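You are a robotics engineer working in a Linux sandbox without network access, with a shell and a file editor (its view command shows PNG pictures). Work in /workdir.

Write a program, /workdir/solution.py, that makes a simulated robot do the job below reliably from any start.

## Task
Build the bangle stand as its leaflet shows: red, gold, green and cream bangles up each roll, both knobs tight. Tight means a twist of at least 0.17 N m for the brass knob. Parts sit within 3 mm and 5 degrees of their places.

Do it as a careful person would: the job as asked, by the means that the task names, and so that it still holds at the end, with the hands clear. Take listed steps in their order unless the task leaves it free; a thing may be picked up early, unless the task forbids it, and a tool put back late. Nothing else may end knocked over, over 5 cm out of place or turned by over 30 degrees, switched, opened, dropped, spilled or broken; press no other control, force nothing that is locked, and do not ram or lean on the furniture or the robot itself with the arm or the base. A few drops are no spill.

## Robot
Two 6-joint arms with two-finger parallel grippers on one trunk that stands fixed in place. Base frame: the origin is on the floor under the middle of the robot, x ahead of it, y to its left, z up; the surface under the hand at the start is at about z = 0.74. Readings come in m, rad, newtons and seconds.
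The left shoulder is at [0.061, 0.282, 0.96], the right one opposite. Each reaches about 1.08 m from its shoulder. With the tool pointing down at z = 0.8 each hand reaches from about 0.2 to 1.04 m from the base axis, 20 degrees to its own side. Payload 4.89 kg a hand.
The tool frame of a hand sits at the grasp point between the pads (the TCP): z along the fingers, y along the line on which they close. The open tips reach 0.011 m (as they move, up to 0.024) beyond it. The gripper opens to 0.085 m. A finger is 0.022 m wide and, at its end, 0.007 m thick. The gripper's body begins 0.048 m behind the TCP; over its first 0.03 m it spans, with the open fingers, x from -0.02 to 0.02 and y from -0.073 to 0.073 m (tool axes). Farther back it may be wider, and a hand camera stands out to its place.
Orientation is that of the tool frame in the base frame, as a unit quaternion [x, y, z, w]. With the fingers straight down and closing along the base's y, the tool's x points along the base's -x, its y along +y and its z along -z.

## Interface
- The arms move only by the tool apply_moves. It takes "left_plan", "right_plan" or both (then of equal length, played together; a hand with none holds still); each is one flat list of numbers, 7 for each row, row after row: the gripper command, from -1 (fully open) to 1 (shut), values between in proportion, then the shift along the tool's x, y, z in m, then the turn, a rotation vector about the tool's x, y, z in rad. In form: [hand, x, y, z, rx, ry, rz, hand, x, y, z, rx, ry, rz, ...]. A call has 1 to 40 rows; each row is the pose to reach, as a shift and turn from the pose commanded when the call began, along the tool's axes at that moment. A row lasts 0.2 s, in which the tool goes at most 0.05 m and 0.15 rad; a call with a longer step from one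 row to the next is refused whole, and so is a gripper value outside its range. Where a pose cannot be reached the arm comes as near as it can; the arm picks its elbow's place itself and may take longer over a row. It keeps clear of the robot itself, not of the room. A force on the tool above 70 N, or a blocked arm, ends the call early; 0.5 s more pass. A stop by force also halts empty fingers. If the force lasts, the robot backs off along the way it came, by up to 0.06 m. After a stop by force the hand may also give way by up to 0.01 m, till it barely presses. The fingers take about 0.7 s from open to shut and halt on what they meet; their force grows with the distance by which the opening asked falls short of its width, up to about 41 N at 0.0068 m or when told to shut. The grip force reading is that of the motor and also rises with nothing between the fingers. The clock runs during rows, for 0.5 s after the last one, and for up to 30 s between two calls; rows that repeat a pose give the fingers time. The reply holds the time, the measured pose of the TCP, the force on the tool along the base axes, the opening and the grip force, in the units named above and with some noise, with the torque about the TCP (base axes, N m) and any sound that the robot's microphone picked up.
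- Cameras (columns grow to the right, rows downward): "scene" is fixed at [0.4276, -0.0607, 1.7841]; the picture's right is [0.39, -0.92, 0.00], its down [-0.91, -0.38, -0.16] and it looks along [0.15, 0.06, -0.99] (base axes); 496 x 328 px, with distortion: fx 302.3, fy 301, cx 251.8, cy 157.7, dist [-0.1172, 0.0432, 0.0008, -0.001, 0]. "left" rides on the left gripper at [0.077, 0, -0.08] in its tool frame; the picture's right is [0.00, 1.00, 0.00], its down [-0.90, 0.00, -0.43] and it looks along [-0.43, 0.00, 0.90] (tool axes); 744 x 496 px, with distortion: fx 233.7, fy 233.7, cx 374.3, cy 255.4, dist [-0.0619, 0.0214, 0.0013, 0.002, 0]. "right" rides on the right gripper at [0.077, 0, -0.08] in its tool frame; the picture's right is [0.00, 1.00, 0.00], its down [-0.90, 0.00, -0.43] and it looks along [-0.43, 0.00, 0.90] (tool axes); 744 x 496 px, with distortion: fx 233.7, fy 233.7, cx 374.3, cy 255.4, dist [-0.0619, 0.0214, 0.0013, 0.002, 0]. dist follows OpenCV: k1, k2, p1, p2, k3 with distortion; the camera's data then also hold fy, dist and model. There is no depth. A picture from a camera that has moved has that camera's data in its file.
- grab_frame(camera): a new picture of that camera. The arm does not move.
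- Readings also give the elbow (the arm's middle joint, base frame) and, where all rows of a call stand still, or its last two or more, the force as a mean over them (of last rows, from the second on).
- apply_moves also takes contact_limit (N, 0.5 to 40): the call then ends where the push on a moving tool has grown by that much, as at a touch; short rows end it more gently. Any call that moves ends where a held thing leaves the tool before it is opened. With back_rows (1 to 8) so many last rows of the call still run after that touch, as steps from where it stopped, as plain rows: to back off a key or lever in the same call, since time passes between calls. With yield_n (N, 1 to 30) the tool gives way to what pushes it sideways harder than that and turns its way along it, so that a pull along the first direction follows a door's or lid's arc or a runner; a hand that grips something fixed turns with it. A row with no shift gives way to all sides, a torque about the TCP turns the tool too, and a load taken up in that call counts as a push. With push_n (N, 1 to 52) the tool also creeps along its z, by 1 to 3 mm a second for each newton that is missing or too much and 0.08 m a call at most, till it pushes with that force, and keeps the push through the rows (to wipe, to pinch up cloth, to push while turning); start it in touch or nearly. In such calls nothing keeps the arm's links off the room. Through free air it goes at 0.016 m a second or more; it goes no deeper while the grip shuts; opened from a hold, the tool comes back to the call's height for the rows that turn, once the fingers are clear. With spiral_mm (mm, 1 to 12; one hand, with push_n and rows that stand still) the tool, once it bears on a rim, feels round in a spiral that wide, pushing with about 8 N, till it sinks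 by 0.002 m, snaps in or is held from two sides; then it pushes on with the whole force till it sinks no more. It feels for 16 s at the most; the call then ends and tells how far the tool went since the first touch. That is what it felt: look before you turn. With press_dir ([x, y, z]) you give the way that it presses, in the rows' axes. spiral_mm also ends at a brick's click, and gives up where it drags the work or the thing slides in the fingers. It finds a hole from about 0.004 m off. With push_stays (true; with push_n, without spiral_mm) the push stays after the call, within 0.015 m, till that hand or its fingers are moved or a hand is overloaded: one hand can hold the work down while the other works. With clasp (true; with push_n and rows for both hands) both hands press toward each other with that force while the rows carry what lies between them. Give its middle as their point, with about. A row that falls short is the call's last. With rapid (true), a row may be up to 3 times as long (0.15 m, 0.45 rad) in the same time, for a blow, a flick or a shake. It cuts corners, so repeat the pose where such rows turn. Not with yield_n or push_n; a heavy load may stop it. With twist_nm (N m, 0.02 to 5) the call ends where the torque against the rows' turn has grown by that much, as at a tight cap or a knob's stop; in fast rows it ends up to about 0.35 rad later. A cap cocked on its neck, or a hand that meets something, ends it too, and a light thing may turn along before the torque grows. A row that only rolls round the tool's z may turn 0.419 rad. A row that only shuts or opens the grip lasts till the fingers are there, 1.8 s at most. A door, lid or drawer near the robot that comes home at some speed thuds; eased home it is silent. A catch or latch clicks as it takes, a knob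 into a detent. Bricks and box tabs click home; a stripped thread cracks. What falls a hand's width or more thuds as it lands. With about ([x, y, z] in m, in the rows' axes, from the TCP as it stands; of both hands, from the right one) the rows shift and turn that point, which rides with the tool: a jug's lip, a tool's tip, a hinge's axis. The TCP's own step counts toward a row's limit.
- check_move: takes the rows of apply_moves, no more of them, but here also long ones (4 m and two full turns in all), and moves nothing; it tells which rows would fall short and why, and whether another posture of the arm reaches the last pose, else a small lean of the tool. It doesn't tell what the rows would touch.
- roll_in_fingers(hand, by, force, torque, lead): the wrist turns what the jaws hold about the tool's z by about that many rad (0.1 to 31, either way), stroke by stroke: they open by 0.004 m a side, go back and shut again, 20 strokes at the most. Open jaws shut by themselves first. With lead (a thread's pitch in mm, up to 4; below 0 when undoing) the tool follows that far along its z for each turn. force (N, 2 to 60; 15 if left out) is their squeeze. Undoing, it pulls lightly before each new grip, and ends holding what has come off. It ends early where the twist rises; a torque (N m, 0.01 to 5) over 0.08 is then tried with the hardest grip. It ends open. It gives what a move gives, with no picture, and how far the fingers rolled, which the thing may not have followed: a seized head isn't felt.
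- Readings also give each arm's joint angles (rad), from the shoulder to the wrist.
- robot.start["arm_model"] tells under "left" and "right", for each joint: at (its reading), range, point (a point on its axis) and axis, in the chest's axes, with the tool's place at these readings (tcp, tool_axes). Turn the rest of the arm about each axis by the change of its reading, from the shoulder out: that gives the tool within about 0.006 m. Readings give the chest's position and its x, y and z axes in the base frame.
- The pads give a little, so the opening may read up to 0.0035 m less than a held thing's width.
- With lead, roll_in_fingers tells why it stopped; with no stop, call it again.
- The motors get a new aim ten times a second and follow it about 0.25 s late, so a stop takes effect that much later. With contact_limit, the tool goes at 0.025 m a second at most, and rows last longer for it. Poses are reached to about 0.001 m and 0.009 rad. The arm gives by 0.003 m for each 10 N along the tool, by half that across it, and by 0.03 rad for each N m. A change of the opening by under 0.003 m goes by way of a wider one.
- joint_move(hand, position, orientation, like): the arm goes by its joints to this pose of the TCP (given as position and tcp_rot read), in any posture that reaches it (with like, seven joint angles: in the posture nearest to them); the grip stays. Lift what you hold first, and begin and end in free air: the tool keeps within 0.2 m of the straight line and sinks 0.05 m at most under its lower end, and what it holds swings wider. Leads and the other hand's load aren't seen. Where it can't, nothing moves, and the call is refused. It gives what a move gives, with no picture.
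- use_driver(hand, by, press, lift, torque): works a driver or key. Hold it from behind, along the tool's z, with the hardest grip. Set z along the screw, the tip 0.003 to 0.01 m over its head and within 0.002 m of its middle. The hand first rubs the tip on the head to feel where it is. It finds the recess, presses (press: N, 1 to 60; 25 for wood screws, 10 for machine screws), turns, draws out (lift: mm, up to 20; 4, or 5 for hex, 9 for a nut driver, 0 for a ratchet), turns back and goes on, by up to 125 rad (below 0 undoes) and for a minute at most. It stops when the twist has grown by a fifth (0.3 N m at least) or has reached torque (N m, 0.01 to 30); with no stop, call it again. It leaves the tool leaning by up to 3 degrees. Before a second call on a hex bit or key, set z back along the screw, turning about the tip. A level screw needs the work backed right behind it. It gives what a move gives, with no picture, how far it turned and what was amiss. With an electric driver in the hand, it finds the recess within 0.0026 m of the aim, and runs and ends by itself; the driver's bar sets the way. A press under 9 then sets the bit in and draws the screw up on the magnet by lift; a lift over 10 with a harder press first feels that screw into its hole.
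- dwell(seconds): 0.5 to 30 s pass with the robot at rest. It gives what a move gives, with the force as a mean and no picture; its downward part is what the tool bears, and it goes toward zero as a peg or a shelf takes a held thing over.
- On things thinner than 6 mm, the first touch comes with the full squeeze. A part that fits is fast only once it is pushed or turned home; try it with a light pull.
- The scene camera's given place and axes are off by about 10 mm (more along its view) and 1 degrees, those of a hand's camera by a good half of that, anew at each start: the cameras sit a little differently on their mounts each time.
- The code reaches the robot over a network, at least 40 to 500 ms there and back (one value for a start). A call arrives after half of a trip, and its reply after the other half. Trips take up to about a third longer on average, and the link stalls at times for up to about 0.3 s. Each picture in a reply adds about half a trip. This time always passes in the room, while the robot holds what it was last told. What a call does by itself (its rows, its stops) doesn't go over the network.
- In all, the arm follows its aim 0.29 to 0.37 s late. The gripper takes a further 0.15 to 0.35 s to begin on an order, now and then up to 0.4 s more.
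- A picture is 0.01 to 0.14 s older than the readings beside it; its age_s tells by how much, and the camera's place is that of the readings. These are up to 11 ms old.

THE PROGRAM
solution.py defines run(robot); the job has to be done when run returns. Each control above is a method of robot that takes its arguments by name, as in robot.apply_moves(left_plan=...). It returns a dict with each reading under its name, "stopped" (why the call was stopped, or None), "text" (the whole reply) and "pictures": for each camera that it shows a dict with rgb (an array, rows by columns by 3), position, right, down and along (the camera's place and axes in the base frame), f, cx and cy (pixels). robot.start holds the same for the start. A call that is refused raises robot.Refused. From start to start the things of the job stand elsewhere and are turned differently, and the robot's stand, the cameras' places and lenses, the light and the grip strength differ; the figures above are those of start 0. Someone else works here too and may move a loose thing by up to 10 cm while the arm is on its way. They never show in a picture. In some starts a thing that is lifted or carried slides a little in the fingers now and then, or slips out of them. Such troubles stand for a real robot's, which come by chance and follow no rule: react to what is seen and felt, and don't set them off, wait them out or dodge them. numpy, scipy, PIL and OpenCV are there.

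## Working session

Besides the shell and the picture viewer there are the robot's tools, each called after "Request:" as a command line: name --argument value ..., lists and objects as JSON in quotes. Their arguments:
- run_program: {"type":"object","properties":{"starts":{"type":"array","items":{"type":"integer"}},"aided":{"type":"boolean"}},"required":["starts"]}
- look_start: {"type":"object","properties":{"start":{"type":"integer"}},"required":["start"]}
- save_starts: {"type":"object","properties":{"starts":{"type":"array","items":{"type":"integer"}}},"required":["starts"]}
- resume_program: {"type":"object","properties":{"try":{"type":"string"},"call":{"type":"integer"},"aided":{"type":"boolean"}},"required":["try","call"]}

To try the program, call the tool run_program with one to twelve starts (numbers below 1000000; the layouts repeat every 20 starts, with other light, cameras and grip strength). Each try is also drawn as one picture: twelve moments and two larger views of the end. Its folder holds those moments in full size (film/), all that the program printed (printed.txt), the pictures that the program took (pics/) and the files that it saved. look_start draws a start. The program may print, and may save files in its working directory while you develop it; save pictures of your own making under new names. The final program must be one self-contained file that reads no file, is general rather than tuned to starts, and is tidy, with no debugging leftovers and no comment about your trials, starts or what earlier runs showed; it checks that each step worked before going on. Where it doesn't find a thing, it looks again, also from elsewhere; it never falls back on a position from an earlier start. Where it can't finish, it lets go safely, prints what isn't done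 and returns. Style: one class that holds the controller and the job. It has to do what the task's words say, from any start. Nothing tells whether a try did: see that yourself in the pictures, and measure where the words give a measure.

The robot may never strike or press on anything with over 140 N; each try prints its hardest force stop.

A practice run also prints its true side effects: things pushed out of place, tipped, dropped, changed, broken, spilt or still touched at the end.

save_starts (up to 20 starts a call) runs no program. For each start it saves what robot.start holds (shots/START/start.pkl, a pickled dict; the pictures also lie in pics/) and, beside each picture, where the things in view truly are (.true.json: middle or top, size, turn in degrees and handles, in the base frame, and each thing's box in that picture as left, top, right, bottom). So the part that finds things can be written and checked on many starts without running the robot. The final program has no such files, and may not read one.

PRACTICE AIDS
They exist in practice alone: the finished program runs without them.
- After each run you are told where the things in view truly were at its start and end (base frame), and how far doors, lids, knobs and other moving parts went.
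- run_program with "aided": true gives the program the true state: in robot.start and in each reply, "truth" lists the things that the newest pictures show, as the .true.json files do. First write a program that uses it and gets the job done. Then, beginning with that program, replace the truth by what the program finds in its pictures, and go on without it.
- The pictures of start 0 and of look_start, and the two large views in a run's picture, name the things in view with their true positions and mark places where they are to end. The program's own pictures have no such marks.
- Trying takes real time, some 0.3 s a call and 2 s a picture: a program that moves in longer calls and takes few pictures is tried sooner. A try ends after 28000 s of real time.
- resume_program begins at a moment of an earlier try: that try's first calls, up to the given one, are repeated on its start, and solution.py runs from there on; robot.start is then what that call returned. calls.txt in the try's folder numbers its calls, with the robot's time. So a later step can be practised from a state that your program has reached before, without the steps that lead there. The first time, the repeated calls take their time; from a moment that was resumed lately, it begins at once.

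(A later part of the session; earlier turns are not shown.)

```bash
cd /workdir; cat src/a_head.py src/b_vision.py
```

```text
"""Builds the bangle stand: two rolls, four colours of bangles, the bar and two tight knobs.

Everything is measured with the hand cameras, which are first calibrated on the speckles of the
granite base.  Positions are in the robot's base axes, with heights counted from the table top.
"""
from types import SimpleNamespace as Record

import cv2
import numpy as np
from scipy.optimize import least_squares
from scipy.spatial.transform import Rotation

UP = np.array([0.0, 0.0, 1.0])
LEVEL = Rotation.identity()

# The robot.
TABLE_HEIGHT = 0.74
CAMERA_PLACE = np.array([0.077, 0.0, -0.08])
CAMERA_TURN = Rotation.from_euler("xyz", [-25.5, 0, 90], degrees=True)
FULL_GAP = 0.085
PALM_DEPTH = 0.046
TRAVEL_HEIGHT = 0.215
MAX_YAW = 1.9
PITCH_RANGE = (-0.96, 0.45)

# The stand.
BASE_TOP = 0.022
ROD_TOP = 0.124
ROD_OFFSET = 0.052
COLOURS = ("red", "gold", "green", "cream")
KNOB_TIGHT_HEIGHT = 0.123
THREAD_LEAD = 0.00125 / (2 * np.pi)
KNOB_TORQUE = 0.26

# The leaflet's steps: kind of part, colour, height of its middle, and on which rods it goes.
STEPS = ([Record(kind="roll", colour=None, height=0.061, sides=(-1, 1))]
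         + [Record(kind="bangle", colour=colour, height=0.029 + 0.014 * level, sides=(-1, 1))
            for level, colour in enumerate(COLOURS)]
         + [Record(kind="bar", colour=None, height=0.106, sides=(0,)),
            Record(kind="knob", colour=None, height=0.130, sides=(-1, 1))])

# How parts are held: the gap they leave, the height of the spot that is held, and how far that
# spot lies beyond the tool's grasp point.
GRIPS = {"roll": Record(width=0.050, height=0.054, depth=0.008),
         "bangle": Record(width=0.0625, height=0.007, depth=0.016),
         "bar": Record(width=0.028, height=0.006, depth=0.020),
         "knob": Record(width=0.0265, height=0.011, depth=0.0185)}

# How fallen parts may come to rest: tilted by so many degrees about their y and x, and with their
# lowest point on the table or at such heights on the stand; and the score that tells one for sure.
RESTS = {"roll": Record(tilts=[(0, 0), (70, 0), (90, 0), (110, 0), (180, 0)],
                        floors=(0, BASE_TOP), sure=0.7),
         "bangle": Record(tilts=[(0, 0), (20, 0), (45, 0), (70, 0), (90, 0)],
                          floors=(0, BASE_TOP), sure=0.65),
         "bar": Record(tilts=[(0, 0), (12, 0), (0, 90)],
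                       floors=(0, BASE_TOP, 0.1, ROD_TOP), sure=0.78),
         "knob": Record(tilts=[(0, 0), (90, 0), (180, 0)],
                        floors=(0, BASE_TOP), sure=0.7)}


# ---------------------------------------------------------------------------------- shapes, poses

def solid(profile, core=(0.0, 0.0), bore=0.0, holes=(0.0,)):
    """A body made of (radius, height) rings round a rectangular core, with holes along its x."""
    angles = (np.arange(48) + 0.5) * np.pi / 24
    circle = np.c_[np.cos(angles), np.sin(angles)]
    rings = [np.c_[r * circle + np.sign(circle) * core, np.full(48, z)] for r, z in profile]
    return Record(rings=rings, circle=circle, core=np.array(core), bore=bore,
                  holes=holes if bore else (), half=-profile[0][1], rim=profile[-1][1],
                  radius=max(r for r, _ in profile), thin=bore > profile[-1][1])


SHAPES = {
    "base": solid([(0.020, -0.011), (0.020, 0.011)], core=(0.080, 0.026)),
    "rod": solid([(0.0035, -0.051), (0.0035, 0.0505), (0.003, 0.051)]),
    "roll": solid([(0.0247, -0.039), (0.0247, 0.027), (0.0189, 0.039)], bore=0.0044),
    "bangle": solid([(0.0305, -0.007), (0.0313, 0.0055)], bore=0.027),
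    "bar": solid([(0.012, -0.006), (0.012, 0.006)], core=(0.0627, 0.0014), bore=0.0044,
                 holes=(-ROD_OFFSET, ROD_OFFSET)),
    "knob": solid([(0.009, -0.011), (0.0133, -0.002), (0.0133, 0.007), (0.0105, 0.011)]),
}


def pose(centre, rot=LEVEL):
    return Record(centre=np.array(centre, float), rot=rot)


def about_z(angle):
    return Rotation.from_rotvec(angle * UP)


def heading(rot):
    x, y, _ = rot.apply([1.0, 0.0, 0.0])
    return np.arctan2(y, x)


def tilt(rot):
    return np.arccos(np.clip(rot.apply(UP)[2], -1, 1))


def wrap(angle, period=2 * np.pi):
    return (angle + period / 2) % period - period / 2


def to_world(frame, points):
    return frame.centre + np.asarray(points, float) @ frame.rot.as_matrix().T


def to_frame(frame, points):
    return (np.asarray(points, float) - frame.centre) @ frame.rot.as_matrix()


def compose(outer, inner):
    return pose(to_world(outer, inner.centre), outer.rot * inner.rot)


def relative(outer, other):
    return pose(to_frame(outer, other.centre), outer.rot.inv() * other.rot)


def inverse(frame):
    return relative(frame, pose([0, 0, 0]))


def raised(frame, rise):
    return pose(frame.centre + rise * UP, frame.rot)


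def apart(one, other):
    """Level distance between two poses."""
    return np.hypot(*(one.centre - other.centre)[:2])


def corners_of(kind, frame):
    return to_world(frame, np.vstack(SHAPES[kind].rings))


def resting(kind, spot, rot, floor=0.0):
    """The pose in which a part, turned so, touches a floor at a spot."""
    return pose([*spot[:2], floor - corners_of(kind, pose([0, 0, 0], rot))[:, 2].min()], rot)


def nudged(frame, twist):
    return pose(frame.centre + twist[:3], Rotation.from_rotvec(twist[3:]) * frame.rot)


def ramp(value, low, high):
    return np.clip((value - low) / (high - low), 0, 1)


def pointing_down(yaw=0.0, pitch=0.0, roll=0.0):
    """Tool orientation: at yaw 0 the camera is on the robot's side; pitch leans away from it."""
    return Rotation.from_euler("ZYX", [yaw, -pitch, roll]) * Rotation.from_quat([0, 1, 0, 0])


def tool_angles(rot):
    """The yaw, pitch and roll that pointing_down takes."""
    return (rot * pointing_down().inv()).as_euler("ZYX") * [1, -1, 1]


def path_through(corners, stride):
    """Tool poses in short steps from the first corner through the others."""
    poses = []
    for start, end in zip(corners, corners[1:]):
        angles, shift = tool_angles(start.rot), end.centre - start.centre
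        turn = tool_angles(end.rot) - angles
        count = int(np.ceil(max(np.linalg.norm(shift) / stride, np.abs(turn).sum() / 0.14) - 0.01))
        poses += [pose(start.centre + share * shift, pointing_down(*angles + share * turn))
                  for share in np.arange(1, count + 1) / max(count, 1)]
    return poses


def headroom(side, tool):
    """How much higher the tool of the arm on this side could be; below zero it is out of reach."""
    x, y, z = to_world(tool, [0, 0, -0.242]) - [0.06, 0.42 * side, 0.96 - TABLE_HEIGHT]
    out = np.sqrt(max(x * x + y * y - 0.134 ** 2, 0)) - 0.1
    return np.sqrt(0.809 ** 2 - out ** 2) - z if out < 0.809 else -1.0

# ---------------------------------------------------------------------------------------- cameras

def make_view(shot, calibration):
    """Places a picture.  The calibration holds corrections to mount, lens and table height."""
    tool = pose(shot.tool.centre - calibration[9] * UP, shot.tool.rot)
    lens = shot.lens + np.r_[calibration[[6, 6, 7, 8]], np.zeros(4)]
    camera = compose(tool, pose(CAMERA_PLACE + calibration[:3],
                                CAMERA_TURN * Rotation.from_rotvec(calibration[3:6])))
    return Record(rgb=shot.rgb, tone=shot.tone, gap=shot.gap, tool=tool, camera=camera, lens=lens,
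                  edges=None, bare=None)


def pinhole(view, points):
    local = to_frame(view.camera, points)
    return local[..., :2] / np.maximum(local[..., 2:], 1e-3)


def project(view, points):
    fx, fy, cx, cy, k1, k2, p1, p2 = view.lens
    a, b = np.moveaxis(np.clip(pinhole(view, points), -3, 3), -1, 0)
    r2 = a * a + b * b
    gain = 1 + k1 * r2 + k2 * r2 * r2
    return np.stack([fx * (a * gain + 2 * p1 * a * b + p2 * (r2 + 2 * a * a)) + cx,
                     fy * (b * gain + p1 * (r2 + 2 * b * b) + 2 * p2 * a * b) + cy], -1)


def read_pixels(image, pixels, how=cv2.INTER_LINEAR):
    where = np.float32(pixels if pixels.ndim == 3 else pixels[None])
    values = cv2.remap(image, where, None, how, borderMode=cv2.BORDER_REPLICATE)
    return values if pixels.ndim == 3 else values[0]


def sample(view, image, points, how=cv2.INTER_LINEAR):
    return read_pixels(image, project(view, points), how)


def in_sight(view, points):
    """Which points lie inside the picture and are not behind the gripper."""
    pixels = project(view, points)
    rows, columns = view.rgb.shape[:2]
    clear = ((pixels > 3) & (pixels < [columns - 4, rows - 4])).all(-1)
    eye = to_frame(view.tool, view.camera.centre)
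    low = clear & (pixels[..., 1] > 0.5 * rows)
    rays = to_frame(view.tool, points[low]) - eye + 1e-9
    half, tip = view.gap / 2, finger_reach(view.gap)
    boxes = [((-0.02, -0.05, -0.15), (0.02, 0.05, -0.05)),
             ((-0.038, -0.04, -0.15), (0.038, 0.04, -0.07))]
    for side in (-1, 1):
        boxes += [((-0.012, side * (half + 0.001), -0.02), (0.012, side * (half + 0.009), tip)),
                  ((-0.019, side * (half + 0.006), -0.06), (0.019, side * (half + 0.03), -0.02))]
    blocked = np.zeros(len(rays), bool)
    for corners in boxes:
        hits = (np.array(corners)[:, None] - eye) / rays
        blocked |= hits.min(0).max(-1) < np.minimum(hits.max(0).min(-1), 1)
    clear[low] = ~blocked
    return clear


def finger_reach(gap):
    """How far the finger tips stand beyond the tool's grasp point."""
    return 0.024 - 0.013 * (gap / FULL_GAP) ** 2.5


def plane_grid(frame, half_x, half_y, step):
    """Points on the frame's xy plane; columns run along its x and rows along its y."""
    x, y = np.meshgrid(*(np.arange(-round(h / step), round(h / step) + 1) * step
                         for h in (half_x, half_y)))
    return to_world(frame, np.dstack([x, y, 0 * x]))


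def log_tone(rgb):
    """Per pixel: redness and blueness against green, and brightness, all as logarithms."""
    log = np.log(cv2.GaussianBlur(np.float32(rgb), (0, 0), 0.7) + 6)
    return np.dstack([log[..., 0] - log[..., 1], log[..., 2] - log[..., 1], log.mean(2)])


def table_tone(tone, guess=None):
    """The most common tone in the upper part of a picture, which is that of the table."""
    tones = tone[:280:3, ::3].reshape(-1, 3)
    middle = np.median(tones, axis=0) if guess is None else guess
    for radius in (0.15, 0.1, 0.07):
        near = np.hypot(*(tones - middle)[:, :2].T) < radius
        if near.mean() > 0.05:
            middle = np.median(tones[near], axis=0)
    return middle


def evidence(tone, kind):
    """From 0 to 1: how much a tone, taken relative to the table's, looks like a thing or colour."""
    red, blue = tone[..., 0], tone[..., 1]
    if kind == "red":
        return ramp(red, 0.15, 0.35) * ramp(red - blue, 0.0, 0.15)
    if kind == "gold":
        return ramp(-blue, 0.15, 0.3) * ramp(red, -0.22, -0.1)
    if kind == "green":
        return ramp(-red, 0.17, 0.3)
    if kind == "cream":
        return ramp(-np.hypot(red + 0.1, blue - 0.18), -0.17, -0.1) * ramp(tone[..., 2], -1, -0.6)
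    if kind == "roll":
        return ramp(blue, 0.3, 0.5) * ramp(red, 0.0, 0.1)
    if kind in ("knob", "rod"):
        return ramp(-blue, 0.2, 0.5) * ramp(red, -0.3, -0.15)
    if kind == "bar":
        return ramp(red + 0.6 * blue, 0.06, 0.18) * ramp(-blue, -0.55, -0.4)
    if kind == "base":
        return ramp(blue, 0.1, 0.2) * ramp(-red, 0.0, 0.08)
    warm_shade = ramp(-tone[..., 2], 0.3, 1.1)
    red = red - np.clip(red, 0, 0.12 * warm_shade)
    blue = blue - np.clip(blue, -0.28 * warm_shade, 0)
    return ramp(np.hypot(1.3 * red, blue), 0.07, 0.17)


# ------------------------------------------------------------------------------- fitting outlines

def edge_maps(view):
    """Colour gradients relative to the local brightness, and their strength in 8 directions."""
    if view.edges is None:
        image = cv2.GaussianBlur(np.float32(view.rgb), (0, 0), 0.8)
        level = cv2.GaussianBlur(image, (0, 0), 5) + 10
        mix = np.float32([[1 / 3, 1 / 3, 1 / 3], [1, -1, 0], [0, -1, 1]])
        gx, gy = (cv2.transform(cv2.Sobel(image, -1, *order, scale=1 / 8) / level, mix)
                  for order in ((1, 0), (0, 1)))
        xx, xy, yy = ((a * b).sum(2) for a, b in ((gx, gx), (gx, gy), (gy, gy)))
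        angles = np.arange(8, dtype=np.float32)[:, None, None] * np.float32(np.pi / 8)
        cos, sin = np.cos(angles), np.sin(angles)
        strength = np.sqrt(np.maximum(xx * cos * cos + 2 * xy * cos * sin + yy * sin * sin, 0))
        strength = np.maximum(strength - 0.7 * np.roll(strength, 4, axis=0), 0)
        view.edges = Record(gx=gx, gy=gy, response=np.uint8(255 * strength / (strength + 0.05)))
    return view.edges


def outline(view, shape, frame):
    """Visible edge points of a shape in its own frame: normals in the picture, weights and flags.

    The flags mark the silhouette, whose normals point outward.  A thin ring is told by its rim.
    """
    eye = to_frame(frame, view.camera.centre)
    cloud = np.vstack(shape.rings)
    hull = cv2.convexHull(np.float32(pinhole(view, to_world(frame, cloud))), returnPoints=False)
    loops = [("silhouette", cloud[hull.ravel()])]
    near = np.sign(eye[2]) * shape.rim
    if abs(eye[2]) > shape.half + 0.005:
        loops.append(("face", shape.rings[-1 if near > 0 else 0]))
        for x in shape.holes:
            ring = shape.bore * shape.circle + [x, 0]
            loops.append(("hole", np.c_[ring, np.full(len(ring), near)]))
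            if shape.thin:
                loops.append(("foot", np.c_[ring, np.full(len(ring), -0.7 * near)]))
    border = np.float32(project(view, to_world(frame, loops[0][1])))
    spacing = max(2.0, cv2.arcLength(border, True) / 110)
    found = []
    for name, loop in loops:
        loop = np.vstack([loop, loop[:1]])
        steps = np.linalg.norm(np.diff(project(view, to_world(frame, loop)), axis=0), axis=1)
        length = np.r_[0, np.cumsum(steps)]
        marks = np.arange(0, length[-1], 2.0 if name == "hole" and not shape.thin else spacing)
        points, ahead, behind = (
            np.stack([np.interp((marks + shift) % length[-1], length, c) for c in loop.T], -1)
            for shift in (0, 1, -1))
        along = project(view, to_world(frame, ahead)) - project(view, to_world(frame, behind))
        normals = along[:, ::-1] * [1, -1] / (np.linalg.norm(along, axis=1, keepdims=True) + 1e-9)
        keep = in_sight(view, to_world(frame, points))
        if name == "face" and not shape.thin:
            keep &= [cv2.pointPolygonTest(border, tuple(p), True) > 2
                     for p in project(view, to_world(frame, points))]
        if name == "foot":
            mouth = points + (eye - points) * 1.7 * near / (eye[2] + 0.7 * near)
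            keep &= np.hypot(*mouth[:, :2].T) < shape.bore - 0.001
        weight = 1.0 if name in ("hole", "face" if shape.thin else "silhouette") else 0.3
        found.append((points[keep], normals[keep], np.full(keep.sum(), weight),
                      np.full(keep.sum(), name == "silhouette")))
    return [np.concatenate(column) for column in zip(*found)]


def outline_motion(view, shape, frame, moves):
    """The outline's pixels, normals and weights, and how the pixels shift with each move."""
    points, normals, weights, _ = outline(view, shape, frame)
    pixels = project(view, to_world(frame, points))
    shifts = [(project(view, to_world(nudged(frame, 0.01 * move), points)) - pixels) / 0.01
              for move in moves]
    return pixels, normals, weights, np.stack(shifts, -1)


def edge_offsets(view, pixels, normals):
    """Distance along each normal to the nearest clear edge, and that edge's weight."""
    edges, steps = edge_maps(view), np.arange(-3, 3.1, 0.5)
    line = pixels[:, None] + steps[:, None] * normals[:, None]
    across = sum(read_pixels(g, line, cv2.INTER_CUBIC) * normals[:, None, axis, None]
                 for axis, g in enumerate((edges.gx, edges.gy)))
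    strength = np.linalg.norm(across, axis=2)
    before, middle, after = strength[:, :-2], strength[:, 1:-1], strength[:, 2:]
    peaks = np.where((middle > before) & (middle >= after), ramp(middle, 0.012, 0.06), 0)
    best = np.arange(len(pixels)), np.argmax(peaks * np.exp(-steps[1:-1] ** 2 / 4), axis=1)
    bend = np.minimum(before - 2 * middle + after, -1e-9)[best]
    fine = np.clip(0.25 * (before - after)[best] / bend, -0.5, 0.5)
    return steps[1:-1][best[1]] + fine, peaks[best]


def fit_outline(views, shape, frame, moves):
    """Fits a shape to the edges in the views by some moves; the first three are searched through.

    Returns its pose and the share of the outline that lies on edges.
    """
    moves = np.array(moves, float)
    seen = [(view, *outline_motion(view, shape, frame, moves)) for view in views]
    seen = [item for item in seen if len(item[1]) >= 10]
    if not seen:
        return frame, 0.0
    travel = np.max([np.linalg.norm(shifts, axis=1).max(0) for *_, shifts in seen], axis=0)
    counts = np.minimum(np.ceil(travel / 1.2), 13).astype(int) * (np.arange(len(moves)) < 3)
    trials = np.stack(np.meshgrid(*(np.arange(-n, n + 1) / max(n, 1) for n in counts)), -1)
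    trials = np.float32(trials.reshape(-1, len(moves)))
    merit = -0.03 * (trials ** 2).sum(1)
    for view, pixels, normals, weights, shifts in seen:
        response = edge_maps(view).response
        direction = np.round(np.arctan2(normals[:, 1], normals[:, 0]) * 8 / np.pi).astype(int) % 8
        x, y = (np.clip(np.float32(pixels[:, axis] + 0.5) + trials @ np.float32(shifts[:, axis].T),
                        0, response.shape[2 - axis] - 1).astype(np.int32) for axis in (0, 1))
        merit = merit + response[direction, y, x] @ weights / (255 * weights.sum() * len(seen))
    frame = nudged(frame, trials[np.argmax(merit)] @ moves)
    support = 0.0
    for tolerance in (2.0, 1.5, 1.0, 1.0):
        rows = []
        for view, *_ in seen:
            pixels, normals, weights, shifts = outline_motion(view, shape, frame, moves)
            if len(pixels):
                rows.append((np.einsum("na,nak->nk", normals, shifts), weights,
                             *edge_offsets(view, pixels, normals)))
        if not rows:
            return frame, 0.0
        slopes, weights, offsets, clarity = (np.concatenate(column) for column in zip(*rows))
        step = np.zeros(len(moves))
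        for _ in range(4):
            trust = weights * clarity / (1 + ((offsets - slopes @ step) / tolerance) ** 2) ** 2
            step = np.linalg.solve(slopes.T @ (slopes * trust[:, None]) + np.eye(len(moves)),
                                   slopes.T @ (offsets * trust))
        frame = nudged(frame, step @ moves)
        support = np.average(clarity * (np.abs(offsets - slopes @ step) < 1.2), weights=weights)
    return frame, support


def table_moves(shift, turn=0.0):
    """Moves of a thing that rests on a level surface."""
    moves = [[shift, 0, 0, 0, 0, 0], [0, shift, 0, 0, 0, 0]]
    return moves + [[0, 0, 0, 0, 0, turn]] if turn else moves


# ------------------------------------------------------------------------------- the granite base

def speckles(view, points, step):
    grey = cv2.cvtColor(np.float32(sample(view, view.rgb, points, cv2.INTER_CUBIC)),
                        cv2.COLOR_RGB2GRAY)
    fine, coarse = (cv2.GaussianBlur(grey, (0, 0), size / step) for size in (0.0007, 0.004))
    return fine - coarse


def best_match(image, template, mask=None):
    """Correlation of the best match and its offset from the image's middle, in pixels."""
    scores = cv2.matchTemplate(image, template, cv2.TM_CCOEFF_NORMED, mask=mask)
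    scores[~(np.abs(scores) <= 1)] = 0
    _, best, _, (x, y) = cv2.minMaxLoc(scores)
    if not (0 < x < scores.shape[1] - 1 and 0 < y < scores.shape[0] - 1):
        return 0.0, np.zeros(3)
    fine = [0.5 * (a - c) / min(a - 2 * b + c, -1e-9)
            for a, b, c in (scores[y, x - 1:x + 2], scores[y - 1:y + 2, x])]
    return best, np.r_[np.array([x, y]) - np.array(scores.shape[::-1]) // 2 + fine, 0]


def match_granite(view, template, frame, shift, turns, mask=None):
    """Finds the pose of the granite's top face from a template of its speckles."""
    step = 0.001
    half_y, half_x = np.array(template.shape) // 2 * step + shift
    best = 0.0, frame
    for turn in turns:
        trial = pose(frame.centre, about_z(turn) * frame.rot)
        image = speckles(view, plane_grid(trial, half_x, half_y, step), step)
        score, offset = best_match(image, template, mask)
        if score > best[0]:
            best = score, pose(to_world(trial, offset * step), trial.rot)
    return best


def footprint_filter(shape, yaw, step, margin):
    """Kernel that takes the mean over a shape's footprint less that over a band round it."""
    size = shape.radius + shape.core.max() + margin + 0.012
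    local = plane_grid(pose([0, 0, 0], about_z(-yaw)), size, size, step)[..., :2]
    distance = np.linalg.norm(np.maximum(np.abs(local) - shape.core, 0), axis=-1) - shape.radius
    inside, outside = distance < 0, (distance > margin) & (distance < margin + 0.01)
    if shape.thin:
        inside, outside = inside & (distance > -0.004), outside | (distance < -0.015)
    return np.float32(inside / inside.sum() - outside / outside.sum())


def find_base(view):
    """The likeliest pose of the granite's top face in a view, with a score up to 1."""
    step = 0.002
    points = plane_grid(pose([*view.camera.centre[:2], BASE_TOP]), 0.4, 0.5, step)
    tone = sample(view, view.tone, points)
    grain = cv2.blur(np.abs(tone[..., 2] - cv2.blur(tone[..., 2], (5, 5))), (5, 5))
    granite = np.float32(evidence(tone, "base") * ramp(grain, 0.02, 0.07) * in_sight(view, points))
    found = []
    for yaw in np.radians(np.arange(0, 180, 4)):
        scores = cv2.filter2D(granite, -1, footprint_filter(SHAPES["base"], yaw, step, 0.008))
        _, score, _, (x, y) = cv2.minMaxLoc(scores)
        found.append((score, pose(points[y, x], about_z(yaw))))
    return max(found, key=lambda item: item[0])


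def granite_marks(views, reference, top, shift, turns):
    """Follows a grid of small granite patches from the reference view through all views."""
    step, half, slack = 0.0005, 20, 10
    marks = np.array([[30 * i, 28 * j, 0] for i in range(-5, 6) for j in range(-2, 3)])
    whole = speckles(reference, plane_grid(top, 0.08, 0.032, 0.001), 0.001)
    sharp = speckles(reference, plane_grid(top, 0.1, 0.05, step), step)
    corners = marks[:, :2] + np.array(sharp.shape[::-1]) // 2

    def window(image, x, y, size):
        return image[y - size:y + size + 1, x - size:x + size + 1]

    sightings = []
    for view in views:
        score, there = match_granite(view, whole, top, shift, turns)
        image = speckles(view, plane_grid(there, 0.1, 0.05, step), step)
        scores, offsets = zip(*(best_match(window(image, x, y, half + slack),
                                           window(sharp, x, y, half)) for x, y in corners))
        good = np.flatnonzero((np.array(scores) > 0.7) & (score > 0.25))
        sightings.append((good, project(view, to_world(there, (marks + offsets) * step))[good]))
    return to_world(top, marks * step), sightings


def calibrate(shots):
    """Fits the calibration to pictures of the base; the first of them shows it well.

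    Returns the calibration and the pose of the granite's top face, or None.
    """
    calibration = np.zeros(10)
    doubt = np.array([0.02] * 3 + [0.03] * 3 + [1, 1, 1, 0.02])
    for shift, turns in ((0.05, np.radians(np.arange(-8, 9, 2))), (0.015, [0]), (0.005, [0])):
        views = [make_view(shot, calibration) for shot in shots]
        _, top = find_base(views[0])
        marks, sightings = granite_marks(views, views[0], top, shift, turns)
        if sum(len(good) >= 15 for good, _ in sightings) < 6:
            return None

        def residuals(values):
            points = marks + np.c_[values[10:].reshape(-1, 2), np.zeros(len(marks))]
            misses = [(project(make_view(shot, values[:10]), points[good]) - pixels).ravel()
                      for shot, (good, pixels) in zip(shots, sightings)]
            return np.concatenate(misses + [0.3 * values[:10] / doubt, values[10:]])

        result = least_squares(residuals, np.r_[calibration, np.zeros(2 * len(marks))],
                               loss="soft_l1", f_scale=0.3, x_scale="jac", max_nfev=25)
        calibration = result.x[:10]
    return (calibration, top) if np.median(np.abs(result.fun)) < 0.25 else None


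def measure_stand(views, top):
    """Refines the pose of the granite's top face, so that the rods stand on its x axis."""
    slab, _ = fit_outline(views, SHAPES["base"], pose(top.centre - BASE_TOP / 2 * UP, top.rot),
                          table_moves(0.006, 0.06))
    rods = []
    for side in (-1, 1):
        middle = to_world(slab, [side * ROD_OFFSET, 0, ROD_TOP / 2])
        rod, support = fit_outline(views, SHAPES["rod"], pose(middle), table_moves(0.002))
        if support < 0.4:
            return None
        rods.append(rod.centre[:2])
    span = rods[1] - rods[0]
    if abs(np.hypot(*span) - 2 * ROD_OFFSET) > 0.002:
        return None
    return pose([*np.mean(rods, axis=0), BASE_TOP], about_z(np.arctan2(span[1], span[0])))


def granite_template(views, top):
    points = plane_grid(top, 0.096, 0.042, 0.001)
    return np.float32(np.median([speckles(view, points, 0.001) for view in views], axis=0))


def bare_granite(view, top, covers):
    """Which points of the granite's template a view shows past the things that stand on it."""
    free = np.ones(view.rgb.shape[:2], np.uint8)
    for kind, frame in covers:
        corners = corners_of(kind, compose(top, frame))
        cv2.fillConvexPoly(free, cv2.convexHull(np.int32(project(view, corners))), 0)
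    points = plane_grid(top, 0.096, 0.042, 0.001)
    return cv2.erode(sample(view, free, points) * in_sight(view, points), np.ones((5, 5)))


def track_granite(view, template, top, covers, shift, turn):
    """The granite's top face, sought within a shift and turn of a pose; None if it isn't there."""
    for reach, turns in ((shift, np.arange(-turn, turn + 0.001, 0.025)),
                         (0.003, np.linspace(-0.015, 0.015, 13))):
        mask = bare_granite(view, top, covers)
        if mask.mean() < 0.04:
            return None
        score, top = match_granite(view, template, top, reach, turns, mask)
    return top if score > 0.55 else None
```

```bash
cd /workdir; cat src/c_parts.py src/d_room.py
```

```text
# -------------------------------------------------------------------------------- the loose parts

def propose(view, kind, look, around, reach, levels, least):
    """Rough poses where a part's footprint has a look at some levels, the likeliest first."""
    shape, step = SHAPES[kind], 0.002
    size = reach + shape.radius + shape.core.max() + 0.015
    ground = plane_grid(pose([*around[:2], 0]), size, size, step)
    likeness = np.min([evidence(sample(view, view.tone, ground + z * UP), look) for z in levels], 0)
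    likeness = np.float32(likeness * in_sight(view, ground + np.mean(levels) * UP))
    yaws = np.radians(np.arange(0, 180, 6)) if kind == "bar" else [0.0]
    scores = np.array([cv2.filter2D(likeness, -1, footprint_filter(shape, yaw, step, 0.005))
                       for yaw in yaws])
    best, within = scores.max(0), np.abs(ground[..., :2] - around[:2]).max(-1) < reach
    peaks = within & (best > least) & (best == cv2.dilate(best, np.ones((13, 13))))
    rows, columns = np.nonzero(peaks)
    order = np.argsort(-best[peaks])[:16 if look == "bangle" else 6]
    return [pose(ground[y, x] + shape.half * UP, about_z(yaws[scores[:, y, x].argmax()]))
            for y, x in zip(rows[order], columns[order])]


def tones_beside(view, shape, frame):
    """Tones just inside and just outside a shape's silhouette."""
    points, normals, _, silhouette = outline(view, shape, frame)
    if silhouette.sum() < 10:
        return None
    pixels = project(view, to_world(frame, points[silhouette]))
    scale = view.lens[0] / np.linalg.norm(frame.centre - view.camera.centre)
    inward = scale * (0.0017 if shape.thin else 0.004)
    return [read_pixels(view.tone, pixels + shift * normals[silhouette])
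            for shift in (-inward, 2 + scale * 0.004)]


def bangle_colours(view, frame):
    """How much a bangle's rim and inner wall look like each of the four colours."""
    shape = SHAPES["bangle"]
    eye = to_frame(frame, view.camera.centre)
    near = np.sign(eye[2]) * shape.half
    far_side = shape.circle[shape.circle @ eye[:2] < -0.5 * np.hypot(*eye[:2])]
    points = to_world(frame, np.vstack(
        [np.c_[0.0287 * shape.circle, np.full(len(shape.circle), near)]]
        + [np.c_[shape.bore * far_side, np.full(len(far_side), z * near)] for z in (0.5, 0, -0.3)]))
    points = points[in_sight(view, points)]
    if len(points) < 10:
        return np.zeros(4)
    red, blue, _ = sample(view, view.tone, points).T
    vivid = [ramp(np.percentile(red + np.minimum(blue, 0), 75), 0.05, 0.25),
             ramp(np.percentile(-blue, 75), 0.12, 0.35),
             ramp(np.percentile(-red, 75), 0.17, 0.35)]
    vivid[1] *= 1 - vivid[2]
    return np.array(vivid + [1 - max(vivid)])


def rim_share(view, frame, colour):
    """How much of the near rim of a bangle on a roll, within 2 mm of a pose, has a colour."""
    shape = SHAPES["bangle"]
    toward = (view.camera.centre - frame.centre)[:2]
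    near = shape.circle[shape.circle @ toward > 0.2 * np.hypot(*toward)]
    middles = plane_grid(frame, 0.002, 0.002, 0.001).reshape(-1, 1, 3)
    rims = middles + np.c_[0.029 * near, np.full(len(near), shape.rim)]
    return (evidence(sample(view, view.tone, rims), colour) * in_sight(view, rims)).mean(1).max()


def look_beside(view, kind, look, frame):
    """How much a part's silhouette has a look just inside, and just outside."""
    tones = tones_beside(view, SHAPES[kind], frame)
    return [evidence(side, look).mean() for side in tones] if tones else [0.0, 0.0]


def judge_part(view, kind, frame, support):
    """From 0 to 1: how surely a fitted outline is a whole part of this kind."""
    tones = tones_beside(view, SHAPES[kind], frame)
    if tones is None:
        return 0.0
    inside, outside = tones
    whole = in_sight(view, corners_of(kind, frame)).mean()
    contrast = evidence(inside, kind).mean() - evidence(outside, kind).mean()
    on_table = 1 - evidence(outside, "anything").mean()
    if kind == "bangle":
        hole = sample(view, view.tone, plane_grid(frame, 0.009, 0.009, 0.003))
        contrast = min(contrast, 1 - evidence(hole, "anything").mean())
    return support * ramp(contrast, 0, 0.5) * ramp(on_table, 0.15, 0.4) * ramp(whole, 0.6, 0.95)


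def find_parts(view, kind, around, reach):
    """The parts of a kind that stand upright on the table within reach of a point."""
    parts = []
    levels = {"roll": (0.003, 0.066), "knob": (0.008, 0.019)}.get(kind, (0.003, 0.011))
    for guess in propose(view, kind, kind, around, reach, levels, 0.25):
        moves = table_moves(0.006, 0.1 if kind == "bar" else 0)
        frame, support = fit_outline([view], SHAPES[kind], guess, moves)
        score = judge_part(view, kind, frame, support)
        if score > 0.2:
            colours = bangle_colours(view, frame) if kind == "bangle" else np.zeros(4)
            parts.append(Record(kind=kind, pose=frame, score=score, colours=colours, tried=[]))
    return parts


def ways_to_rest(kind, spot, floor):
    """For each tilt, the poses in which a fallen part may lie at a spot on a floor."""
    return [[resting(kind, spot, Rotation.from_euler("ZYX", [yaw, lean, roll], True), floor)
             for yaw in (range(0, 360, 30) if kind == "bar" or lean % 180 else [0])]
            for lean, roll in RESTS[kind].tilts]


def ways_to_catch(rod):
    """Likewise the poses in which a bangle that fell over a rod may hang on the top of the roll."""
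    caught = pose([0.0105, 0, 0.088], Rotation.from_euler("y", 0.8))
    return [[compose(pose([*rod.centre[:2], 0], about_z(yaw)), caught)
             for yaw in np.radians(range(0, 360, 30))]]


def fit_fallen(views, kind, look, ways):
    """The part that best explains the views, starting from the ways in which it may have fallen."""
    shape, trials, parts = SHAPES[kind], [], []
    moves = table_moves(0.01 + shape.half / 3, 0.27)
    for guesses in ways:
        fits = [fit_outline(views, shape, guess, moves) for guess in guesses]
        trials += sorted(fits, key=lambda fit: -fit[1])[:2]
    for frame, support in trials:
        for _ in range(2 * (len(views) > 1)):
            frame, support = fit_outline(views, shape, frame, np.diag([0.004] * 3 + [0.2] * 3))
        inside, outside = np.mean([look_beside(view, kind, look, frame) for view in views], axis=0)
        above_table = ramp(corners_of(kind, frame)[:, 2].min(), -0.02, -0.002)
        score = support * ramp(inside - outside, 0, 0.4) * above_table
        parts.append(Record(kind=kind, pose=frame, score=score))
    return max(parts, key=lambda part: part.score + 0.05 * is_standing(part))


def is_standing(part):
    """Whether a part stands the right way up on the table itself."""
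    return tilt(part.pose.rot) < 0.2 and part.pose.centre[2] < SHAPES[part.kind].half + 0.005


def upright_pitch(kind, hold):
    """The tool's pitch at which a part that is held so stands upright."""
    x, _, z = hold.rot.apply(UP)
    return wrap(np.arctan2(-x, -z) + 0.9, np.pi if kind == "bangle" else 2 * np.pi) - 0.9

# ----------------------------------------------------------------------------- what is in the way

GRID_STEP = 0.005
GRID = plane_grid(pose([0.7, 0, 0]), 0.5, 0.75, GRID_STEP)
LEVELS = np.array([0, 8, 16, 30, 45, 65, 85, 110, 135, 160, 190, 220, 250]) / 1000
UNSEEN_HEIGHT = 0.11
LEAFLET_LEAN = 0.74
LEAFLET_HEIGHT = 0.27


def cells_of(points):
    """The rows and columns of the grid over which points lie."""
    cells = np.round((points - GRID[0, 0])[..., 1::-1] / GRID_STEP).astype(int)
    return tuple(np.clip(cells, 0, np.array(GRID.shape[:2]) - 1).T)


def seen_through(view, points):
    """Which points lie in front of bare table in a view, and so are in free air."""
    if view.bare is None:
        bare = (evidence(view.tone, "anything") < 0.5) & (view.tone[..., 2] > -1)
        view.bare = cv2.morphologyEx(np.uint8(bare), cv2.MORPH_OPEN, np.ones((5, 5))) > 0
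    free = in_sight(view, points) & (points[..., 2] < view.camera.centre[2] - 0.03)
    columns, rows = np.round(project(view, points[free])).astype(int).T
    free[free.copy()] = view.bare[rows, columns]
    return free


def carve(heights, view):
    """Lowers a height map wherever the view shows free air."""
    for level in LEVELS[LEVELS < UNSEEN_HEIGHT]:
        higher = heights > level
        free = seen_through(view, GRID[higher] + level * UP)
        heights[higher] = np.where(free, level, heights[higher])


def leaflet_heights(views, beyond):
    """Height map of the leaflets, which lean away from the robot over table that can be seen."""
    foot = GRID[..., 0] > beyond
    for level in (0, 0.04, 0.08):
        for view in views:
            foot[foot.copy()] = ~seen_through(view, GRID[foot] + [LEAFLET_LEAN * level, 0, level])
    foot = cv2.morphologyEx(np.uint8(foot), cv2.MORPH_CLOSE, np.ones((5, 3)))
    foot = cv2.morphologyEx(foot, cv2.MORPH_OPEN, np.ones((21, 3)))
    depth = GRID_STEP * np.cumsum(np.maximum.accumulate(foot, axis=1), axis=1)
    return np.minimum(depth / LEAFLET_LEAN + 0.015 * (depth > 0), LEAFLET_HEIGHT)


def footprint(shape, frame, margin):
    local = np.abs(to_frame(frame, GRID)[..., :2])
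    return np.linalg.norm(np.maximum(local - shape.core, 0), axis=-1) < shape.radius + margin


def room_at_levels(heights):
    """For each level, the distance from each cell to the nearest thing that stands higher."""
    def distance(mask):
        return cv2.distanceTransform(np.uint8(mask), cv2.DIST_L2, 5).clip(0, 1000)

    return GRID_STEP * np.array([distance(heights <= z) - distance(heights > z) for z in LEVELS])


def hand_outline(gap):
    """Points on the underside of a hand, in its tool frame, and the room wanted round each."""
    half, tip = gap / 2, finger_reach(gap)
    ring = SHAPES["rod"].circle[::6]
    fingers = [(half + 0.001, tip), (half + 0.008, tip), (half + 0.02, -0.02)]
    points = [(x, side * y, z) for x in (-0.011, 0.011) for side in (-1, 1) for y, z in fingers]
    points += [(x, side * max(half + 0.031, 0.063), -0.04)
               for x in (-0.018, 0, 0.018) for side in (-1, 1)]
    points += [(x, y, -0.055) for x in (0.04, 0.07, 0.1) for y in (-0.025, 0, 0.025)]
    points += [(*(radius * direction), z) for direction in ring
               for radius, z in ((0.045, -0.07), (0.06, -0.17), (0.06, -0.25))]
    points = np.array(points)
    return points, np.where(points[:, 2] > -0.03, 0.015, 0.03)


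def crowding(room, tool, gap):
    """How badly a hand at this pose lacks room; about 1 for each point that touches something."""
    local, wanted = hand_outline(gap)
    points = to_world(tool, local)
    rows, columns = cells_of(points)
    levels = np.maximum(np.searchsorted(LEVELS, points[:, 2] - 0.003) - 1, 0)
    lack = np.clip(1 - room[levels, rows, columns] / wanted, 0, 2)
    return (lack ** 2) @ (points[:, 2] < LEAFLET_HEIGHT + 0.01)
```

```bash
cd /workdir; sed -n 1,400p src/e_job.py
```

```text
# -------------------------------------------------------------------------- controller and the job

class BangleStandBuilder:
    """Moves the two arms, keeps track of the things on the table, and builds the stand."""

    def __init__(self, robot):
        self.robot = robot
        self.reading = robot.start
        self.arms = [Record(name=name, side=side, gap=FULL_GAP, calibration=np.zeros(10),
                            offsets=[], table=None, template=None, load=None)
                     for name, side in (("left", 1), ("right", -1))]
        for arm in self.arms:
            arm.aim, arm.parked = self.measured(arm), False
        self.stand = None
        self.loose = []
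        self.fitted = []
        self.heights = np.full(GRID.shape[:2], UNSEEN_HEIGHT)
        self.leaflets = np.zeros(GRID.shape[:2])
        self.to_do = [Record(**vars(step), side=side) for step in STEPS for side in step.sides]

    # ------------------------------------------------------------------------------------ moving

    def measured(self, arm):
        lift = TABLE_HEIGHT + arm.calibration[9]
        return pose(np.array(self.reading[f"{arm.name}_position"]) - lift * UP,
                    Rotation.from_quat(self.reading[f"{arm.name}_tcp_rot"]))

    def send(self, arm, rows, **limits):
        """Plays rows of shifts and turns; True if they were cut short.

        The next move sets out from the measured position.  Orientations are followed through the
        commands; any stop but the hand's own touch resets them to the measured ones.
        """
        rows = np.array(rows, float)
        plan = np.c_[np.full(len(rows), 1 - 2 * arm.gap / FULL_GAP), rows]
        self.reading = self.robot.apply_moves(**{f"{arm.name}_plan": plan.ravel().tolist()},
                                              **limits)
        stop = self.reading["stopped"] or ""
        out_of_reach = "out of reach" in self.reading["text"]
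        rot = arm.aim.rot * Rotation.from_rotvec(rows[-1, 3:])
        for each in self.arms if stop else [arm]:
            each.aim = self.measured(each)
        if "row's line" in stop or not (stop or out_of_reach):
            arm.aim.rot = rot
        return bool(stop) or out_of_reach

    def follow(self, arm, poses, **limits):
        """Takes the tool through poses; True if nothing stopped it."""
        for first in range(0, len(poses), 20):
            steps = [relative(arm.aim, goal) for goal in poses[first:first + 20]]
            if self.send(arm, [[*s.centre, *s.rot.as_rotvec()] for s in steps], **limits):
                return False
        return True

    def move(self, arm, goal, stride=0.04):
        return self.follow(arm, path_through([arm.aim, goal], stride) + [goal] * 2)

    def settle(self, arm, goal):
        """Corrects what the last move has left of the way to a pose."""
        for _ in range(3):
            if apart(arm.aim, goal) > 0.0006:
                self.move(arm, goal)

    def feel_down(self, arm, goal, force):
        """Goes slowly toward a pose, ending at a touch; returns how far above it that was."""
        if self.follow(arm, path_through([arm.aim, goal], 0.01), contact_limit=force):
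            return 0.0
        return arm.aim.centre[2] - goal.centre[2]

    def set_gap(self, arm, gap):
        if gap != arm.gap:
            arm.gap = gap
            self.send(arm, np.zeros((2, 6)))

    def rise(self, arm, height=TRAVEL_HEIGHT):
        """Lifts the tool straight up to a height, or as near to it as the arm reaches."""
        rise = min(height - arm.aim.centre[2], headroom(arm.side, arm.aim))
        return rise < 0.001 or self.move(arm, raised(arm.aim, rise), stride=0.03)

    def travel(self, arm, goal):
        """Clears the other hand away and takes this one to a pose; True on arrival."""
        for other in self.arms:
            if other is not arm:
                self.park(other)
        arm.parked = False
        return self.cross_over(arm, goal)

    def park(self, arm):
        if not arm.parked:
            arm.parked = self.cross_over(arm, pose([0.42, 0.45 * arm.side, 0.31], pointing_down()))

    def cross_over(self, arm, goal):
        """Goes over everything on the table, and round the leaflets, to a pose; True on arrival."""
        if not self.rise(arm) and self.reading["stopped"]:
            return False
        room, routes = self.room(), []
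        ends = [raised(end, max(TRAVEL_HEIGHT - end.centre[2], 0)) for end in (arm.aim, goal)]
        for lane in (1.2, 0.8, 0.72, 0.64):
            bends = [pose(np.minimum(end.centre, [lane, 9, 9]), end.rot) for end in ends]
            path = [raised(step, min(headroom(arm.side, step), 0))
                    for step in path_through([ends[0], *bends, ends[1]], 0.035)]
            cost = sum(crowding(room, step, arm.gap) + 0.01 for step in path)
            routes.append((cost, path))
        path = min(routes, key=lambda route: route[0])[1]
        goal = raised(goal, min(headroom(arm.side, goal), 0))
        return self.follow(arm, path_through([arm.aim, *path, goal], 0.045) + [goal] * 2)

    # ----------------------------------------------------------------------------------- looking

    def photograph(self, arm):
        picture = self.robot.grab_frame(camera=arm.name)["pictures"][arm.name]
        axes = np.array([picture["right"], picture["down"], picture["along"]]).T
        rot = Rotation.from_matrix(axes) * CAMERA_TURN.inv()
        told = pose(picture["position"] - rot.apply(CAMERA_PLACE) - TABLE_HEIGHT * UP, rot)
        tone = log_tone(picture["rgb"])
        table = table_tone(tone, arm.table)
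        if arm.template is None:
            there = self.measured(arm)
            turn = there.rot * rot.inv()
            arm.offsets.append(np.r_[there.centre - told.centre, turn.as_rotvec()])
            arm.table = table if arm.table is None else arm.table
        lens = np.array([picture["f"], picture["fy"], picture["cx"] - 0.5, picture["cy"] - 0.5,
                         *picture["dist"][:4]])
        return Record(rgb=picture["rgb"], tone=tone - table, lens=lens, told=told,
                      tool=nudged(told, np.median(arm.offsets, axis=0)),
                      gap=self.reading[f"{arm.name}_finger_gap"])

    def look(self, arm):
        return make_view(self.photograph(arm), arm.calibration)

    def vantage(self, arm, spot, height, back=0.0, angles=(0, 0, 0)):
        """The free and reachable tool pose nearest to that with the camera back from a spot."""
        rot, room = pointing_down(*np.radians(angles)), room_at_levels(self.leaflets)
        camera = np.r_[spot[:2], height] - about_z(np.radians(angles[0])).apply([back, 0, 0])
        tool = pose(camera - rot.apply(CAMERA_PLACE), rot)
        while headroom(arm.side, tool) < 0.02 or crowding(room, tool, FULL_GAP) > 0:
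            inward = np.array([0.06, 0.42 * arm.side, tool.centre[2]]) - tool.centre
            tool.centre += 0.005 * inward / np.linalg.norm(inward)
        return tool

    def survey_poses(self, arm):
        spots = ((0.42, 0.2), (0.74, 0.27), (0.55, 0.0), (0.55, 0.42), (0.72, 0.0), (0.3, 0.3))
        return [self.vantage(arm, (x, y * arm.side), 0.38) for x, y in spots]

    def get_to_know(self, arm):
        """Finds the base, calibrates a hand's camera on it, and returns the views taken."""
        side, shots, top = arm.side, [], None
        for tool in self.survey_poses(arm) * 2:
            self.travel(arm, tool)
            shots.append(self.photograph(arm))
            score, found = find_base(make_view(shots[-1], arm.calibration))
            if score > 0.45 and (top is None or score > best):
                best, top = score, found
            if top is None or len(shots) < 2:
                continue
            close = []
            for height, back, *angles in ((0.38, 0.08, 0, 0, 0), (0.27, 0.06, -70 * side, 0, 0),
                                          (0.28, 0.06, 0, 0, 25), (0.245, 0.06, 0, 0, 0),
                                          (0.225, 0.13, 0, 25, 0), (0.28, 0.06, 0, 0, -25),
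                                          (0.27, 0.06, 70 * side, 0, 0)):
                self.move(arm, self.vantage(arm, top.centre, height, back, angles))
                close.append(self.photograph(arm))
                if len(close) == 1:
                    _, top = find_base(make_view(close[0], arm.calibration))
            for shot in shots + close:
                shot.tool = nudged(shot.told, np.median(arm.offsets, axis=0))
            calibration, top = calibrate(close) or (None, None)
            views = [make_view(shot, calibration) for shot in close + shots] if top else []
            stand = top and measure_stand(views[:len(close)], top)
            if stand:
                arm.calibration, arm.aim = calibration, raised(arm.aim, -calibration[9])
                arm.template = granite_template(views[:len(close)], stand)
                self.stand = stand
                return views[len(close):] + views[:len(close)]
            top = None
        raise RuntimeError("the granite base could not be found and measured")

    def explore(self):
        """Calibrates both hands, lists the loose parts and maps what is in the way."""
        views = []
        for arm in self.arms:
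            before = self.stand
            own = self.get_to_know(arm)
            if before and abs(wrap(heading(self.stand.rot) - heading(before.rot))) > np.pi / 2:
                self.stand = compose(self.stand, pose([0, 0, 0], about_z(np.pi)))
                arm.template = arm.template[::-1, ::-1].copy()
            for view in own[:-6]:
                self.take_stock(view, view.camera.centre, 0.32)
            views += own
        for view in views:
            carve(self.heights, view)
        self.leaflets = leaflet_heights(views, self.stand.centre[0] + 0.05)

    def take_stock(self, view, around, reach):
        """Adds what a view shows to the list of loose parts, and returns the parts it showed."""
        shown = []
        for kind in GRIPS:
            for found in find_parts(view, kind, around, reach):
                known = [part for part in self.loose if part.kind == kind
                         and apart(part.pose, found.pose) < (0.05 if kind == "bar" else 0.02)]
                if found.score < (0.4 if known else 0.62) or self.is_on_base(found.pose):
                    continue
                found.colours *= found.score / np.sum((found.pose.centre - view.camera.centre) ** 2)
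                if known:
                    known[0].pose, known[0].colours = found.pose, known[0].colours + found.colours
                else:
                    self.loose.append(found)
                shown.append(known[0] if known else found)
        return shown

    def is_on_base(self, frame, margin=0.0):
        return (np.abs(to_frame(self.stand, frame.centre)[:2]) - margin < [0.1, 0.046]).all()

    def follow_stand(self, arm, view):
        """Updates the stand's pose from a view, or else from elsewhere; True if the view did."""
        def track(view, shift, turn):
            held = [(arm.load.kind, compose(view.tool, arm.load.hold))] if arm.load else []
            covers = [(kind, relative(self.stand, frame)) for kind, frame in self.on_stand() + held]
            top = track_granite(view, arm.template, self.stand, covers, shift, turn)
            self.stand = top or self.stand
            return top is not None

        if track(view, 0.012, 0.05):
            return True
        for back, yaw in ((0.06, 0), (0.12, 60), (0.12, -60), (0.18, 0)):
            self.travel(arm, self.vantage(arm, self.stand.centre, 0.36, back, (yaw, 0, 0)))
            view = self.look(arm)
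            if track(view, 0.012, 0.05) or track(view, 0.13, np.pi):
                return False
        raise RuntimeError("the stand could not be found again")

    def on_stand(self):
        """Kinds and poses of the rods and of the parts that are fitted."""
        return ([("rod", self.spot(side, (BASE_TOP + ROD_TOP) / 2)) for side in (-1, 1)]
                + [(step.kind, self.spot(step.side, step.height)) for step in self.fitted])

    def room(self, without=None):
        """Room at each level, counting all that is known to stand on the table but for one part."""
        heights = self.heights.copy()
        things = [(part.kind, part.pose) for part in self.loose if part is not without]
        if without:
            heights[footprint(SHAPES[without.kind], without.pose, 0.008)] = 0
        if self.stand:
            heights[footprint(SHAPES["base"], self.stand, 0.008)] = 0
            things += [("base", raised(self.stand, -BASE_TOP / 2))] + self.on_stand()
        for kind, frame in things:
            top = frame.centre[2] + SHAPES[kind].half
            heights = np.maximum(heights, top * footprint(SHAPES[kind], frame, 0.001))
        return room_at_levels(np.maximum(heights, self.leaflets))

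    def spot(self, side, height):
        """The pose at a height on a rod, or midway between the rods."""
        return compose(self.stand, pose([side * ROD_OFFSET, 0, height - BASE_TOP]))

    # ----------------------------------------------------------------------------------- picking

    def candidates(self, step):
        """The listed parts that would do for a step, the surest first."""
        parts = [part for part in self.loose if part.kind == step.kind]
        if step.colour is None:
            return parts
        index = COLOURS.index(step.colour)
        parts = [part for part in parts if part.colours[index] >= 0.7 * part.colours.max()]
        return sorted(parts, key=lambda part: -part.colours[index] / (part.colours.sum() + 1e-9))

    def search(self, step):
        """Looks over the table till a part for this step is listed."""
        for first, last in ((0, 2), (2, 6)):
            for arm in sorted(self.arms, key=lambda arm: arm.parked):
                for tool in self.survey_poses(arm)[first:last]:
                    if self.candidates(step):
                        return
                    self.travel(arm, tool)
                    view = self.look(arm)
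                    self.take_stock(view, view.camera.centre, 0.32)
                    carve(self.heights, view)

    @staticmethod
    def yaws_for(kind, frame):
        """The tool's yaws at which its fingers can close on a part."""
        if kind == "bar":
            along = heading(frame.rot)
        elif np.sin(tilt(frame.rot)) > 0.1:
            along = np.arctan2(*frame.rot.apply(UP)[1::-1])
        else:
            return np.linspace(-MAX_YAW, MAX_YAW, 17)
        yaws = wrap(along + np.array([0, np.pi]))
        return yaws[np.abs(yaws) < MAX_YAW]

    @staticmethod
    def grasp_pose(part, yaw, pitch):
        grip, rot = GRIPS[part.kind], pointing_down(yaw, pitch)
        above = (grip.height - SHAPES[part.kind].half) * is_standing(part) + 0.008 * abs(pitch)
        return pose(part.pose.centre + above * UP - rot.apply([0, 0, grip.depth]), rot)

    def plan_grasp(self, part, step, arms):
        """The arm, yaw and pitch with most room for taking a part and bringing it to its place."""
        room, grip, plans = self.room(without=part), GRIPS[part.kind], []
        for arm in arms:
            for pitch in (0, 0.12, 0.24, 0.36):
                hold = relative(self.grasp_pose(part, 0, pitch), pose(part.pose.centre))
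                load = Record(kind=part.kind, hold=hold)
                if not self.placings(arm, load, step):
                    continue
                for yaw in self.yaws_for(part.kind, part.pose):
                    tool = self.grasp_pose(part, yaw, pitch)
                    if headroom(arm.side, tool) > ROD_TOP + 0.02:
                        cost = (crowding(room, tool, grip.width + 0.014) + 4 * pitch
                                + 0.05 * yaw ** 2 + 0.1 * arm.parked
                                + 4 * max(-arm.side * part.pose.centre[1], 0)
                                + sum(abs(wrap(yaw - tried, np.pi)) < 0.4 for tried in part.tried))
                        plans.append((cost, arm, yaw, pitch))
        return min(plans, key=lambda plan: plan[0])[1:] if plans else None

    def pick(self, part, step):
        """Takes a part off the table; returns the arm that holds it, or None."""
        grip, shape = GRIPS[part.kind], SHAPES[part.kind]
        plan = self.plan_grasp(part, step, self.arms)
        if not plan:
            raise RuntimeError(f"a {part.kind} lies out of reach")
        arm, yaw, pitch = plan
        part.tried.append(yaw)
        self.set_gap(arm, grip.width + 0.014)
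        for _ in range(3):
            tool = self.grasp_pose(part, yaw, pitch)
            self.travel(arm, raised(tool, TRAVEL_HEIGHT - tool.centre[2]))
            view, listed = self.look(arm), part.pose
            shown = self.take_stock(view, part.pose.centre, 0.16)
            carve(self.heights, view)
            if not any(part is other for other in shown):
                self.loose = [other for other in self.loose if other is not part]
                return None
            if apart(listed, part.pose) < 0.006:
                break
        else:
            return None
        if part.kind == "bar":
            yaw += wrap(heading(part.pose.rot) - yaw, np.pi)
        clear = 2 * shape.half - grip.height + 0.025
        if self.feel_down(arm, raised(self.grasp_pose(part, yaw, pitch), clear), 8) > 0.004:
            return self.back_off(arm)
        self.move(arm, arm.aim)
        if not self.look_closely(arm, part) or not any(part is p for p in self.candidates(step)):
            return self.back_off(arm)
        if part.kind == "bar":
            yaw += wrap(heading(part.pose.rot) - yaw, np.pi)
        tool = self.grasp_pose(part, yaw, pitch)
        self.move(arm, raised(tool, clear))
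        if self.feel_down(arm, tool, 8) > 0.002:
            return self.back_off(arm)
        self.set_gap(arm, grip.width - 0.0055)
        view = self.has_grip(arm, part.kind) and self.look_closely(arm, part)
        if not view:
            self.set_gap(arm, grip.width + 0.014)
            return self.back_off(arm)
        turn = wrap(heading(part.pose.rot) - yaw, np.pi) if part.kind == "bar" else 0
        hold = relative(view.tool, pose(part.pose.centre, about_z(yaw + turn)))
        arm.load = Record(kind=part.kind, hold=hold, stood=True)
        self.loose = [other for other in self.loose if other is not part]
        return arm

    def back_off(self, arm):
        self.rise(arm)

    def look_closely(self, arm, part):
        """Refines a listed part's pose and colour; returns the view, or None if it isn't there."""
        view, shape = self.look(arm), SHAPES[part.kind]
        moves = table_moves(0.005, 0.06 if part.kind == "bar" else 0)
        frame, support = fit_outline([view], shape, part.pose, moves)
        if support < 0.5:
            return None
        part.pose = frame
        if part.kind == "bangle":
            part.colours = part.colours + bangle_colours(view, frame) / 0.15 ** 2
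        return view

    def has_grip(self, arm, kind):
        return abs(self.reading[f"{arm.name}_finger_gap"] - GRIPS[kind].width) < 0.003

    # ----------------------------------------------------------------------------------- placing

    def placings(self, arm, load, step):
        """Reachable pairs of tool poses that have the load over its place, and in it."""
        place, pairs = self.spot(step.side, step.height), []
        hover = ROD_TOP + 0.015 + SHAPES[load.kind].half - step.height
        for yaw in self.yaws_for(load.kind, place):
            tool = compose(pose(place.centre, about_z(yaw)), inverse(load.hold))
            if headroom(arm.side, tool) > hover:
                pairs.append((raised(tool, hover), tool))
        return pairs

    @staticmethod
    def lowest(load, step):
        """How far above its place a load is let go: a bangle where the palm nears the rod's tip."""
        if load.kind != "bangle":
            return 0.0
        return max(ROD_TOP - PALM_DEPTH - load.hold.centre[2] - step.height, 0.002)

    def check_load(self, arm, view):
```

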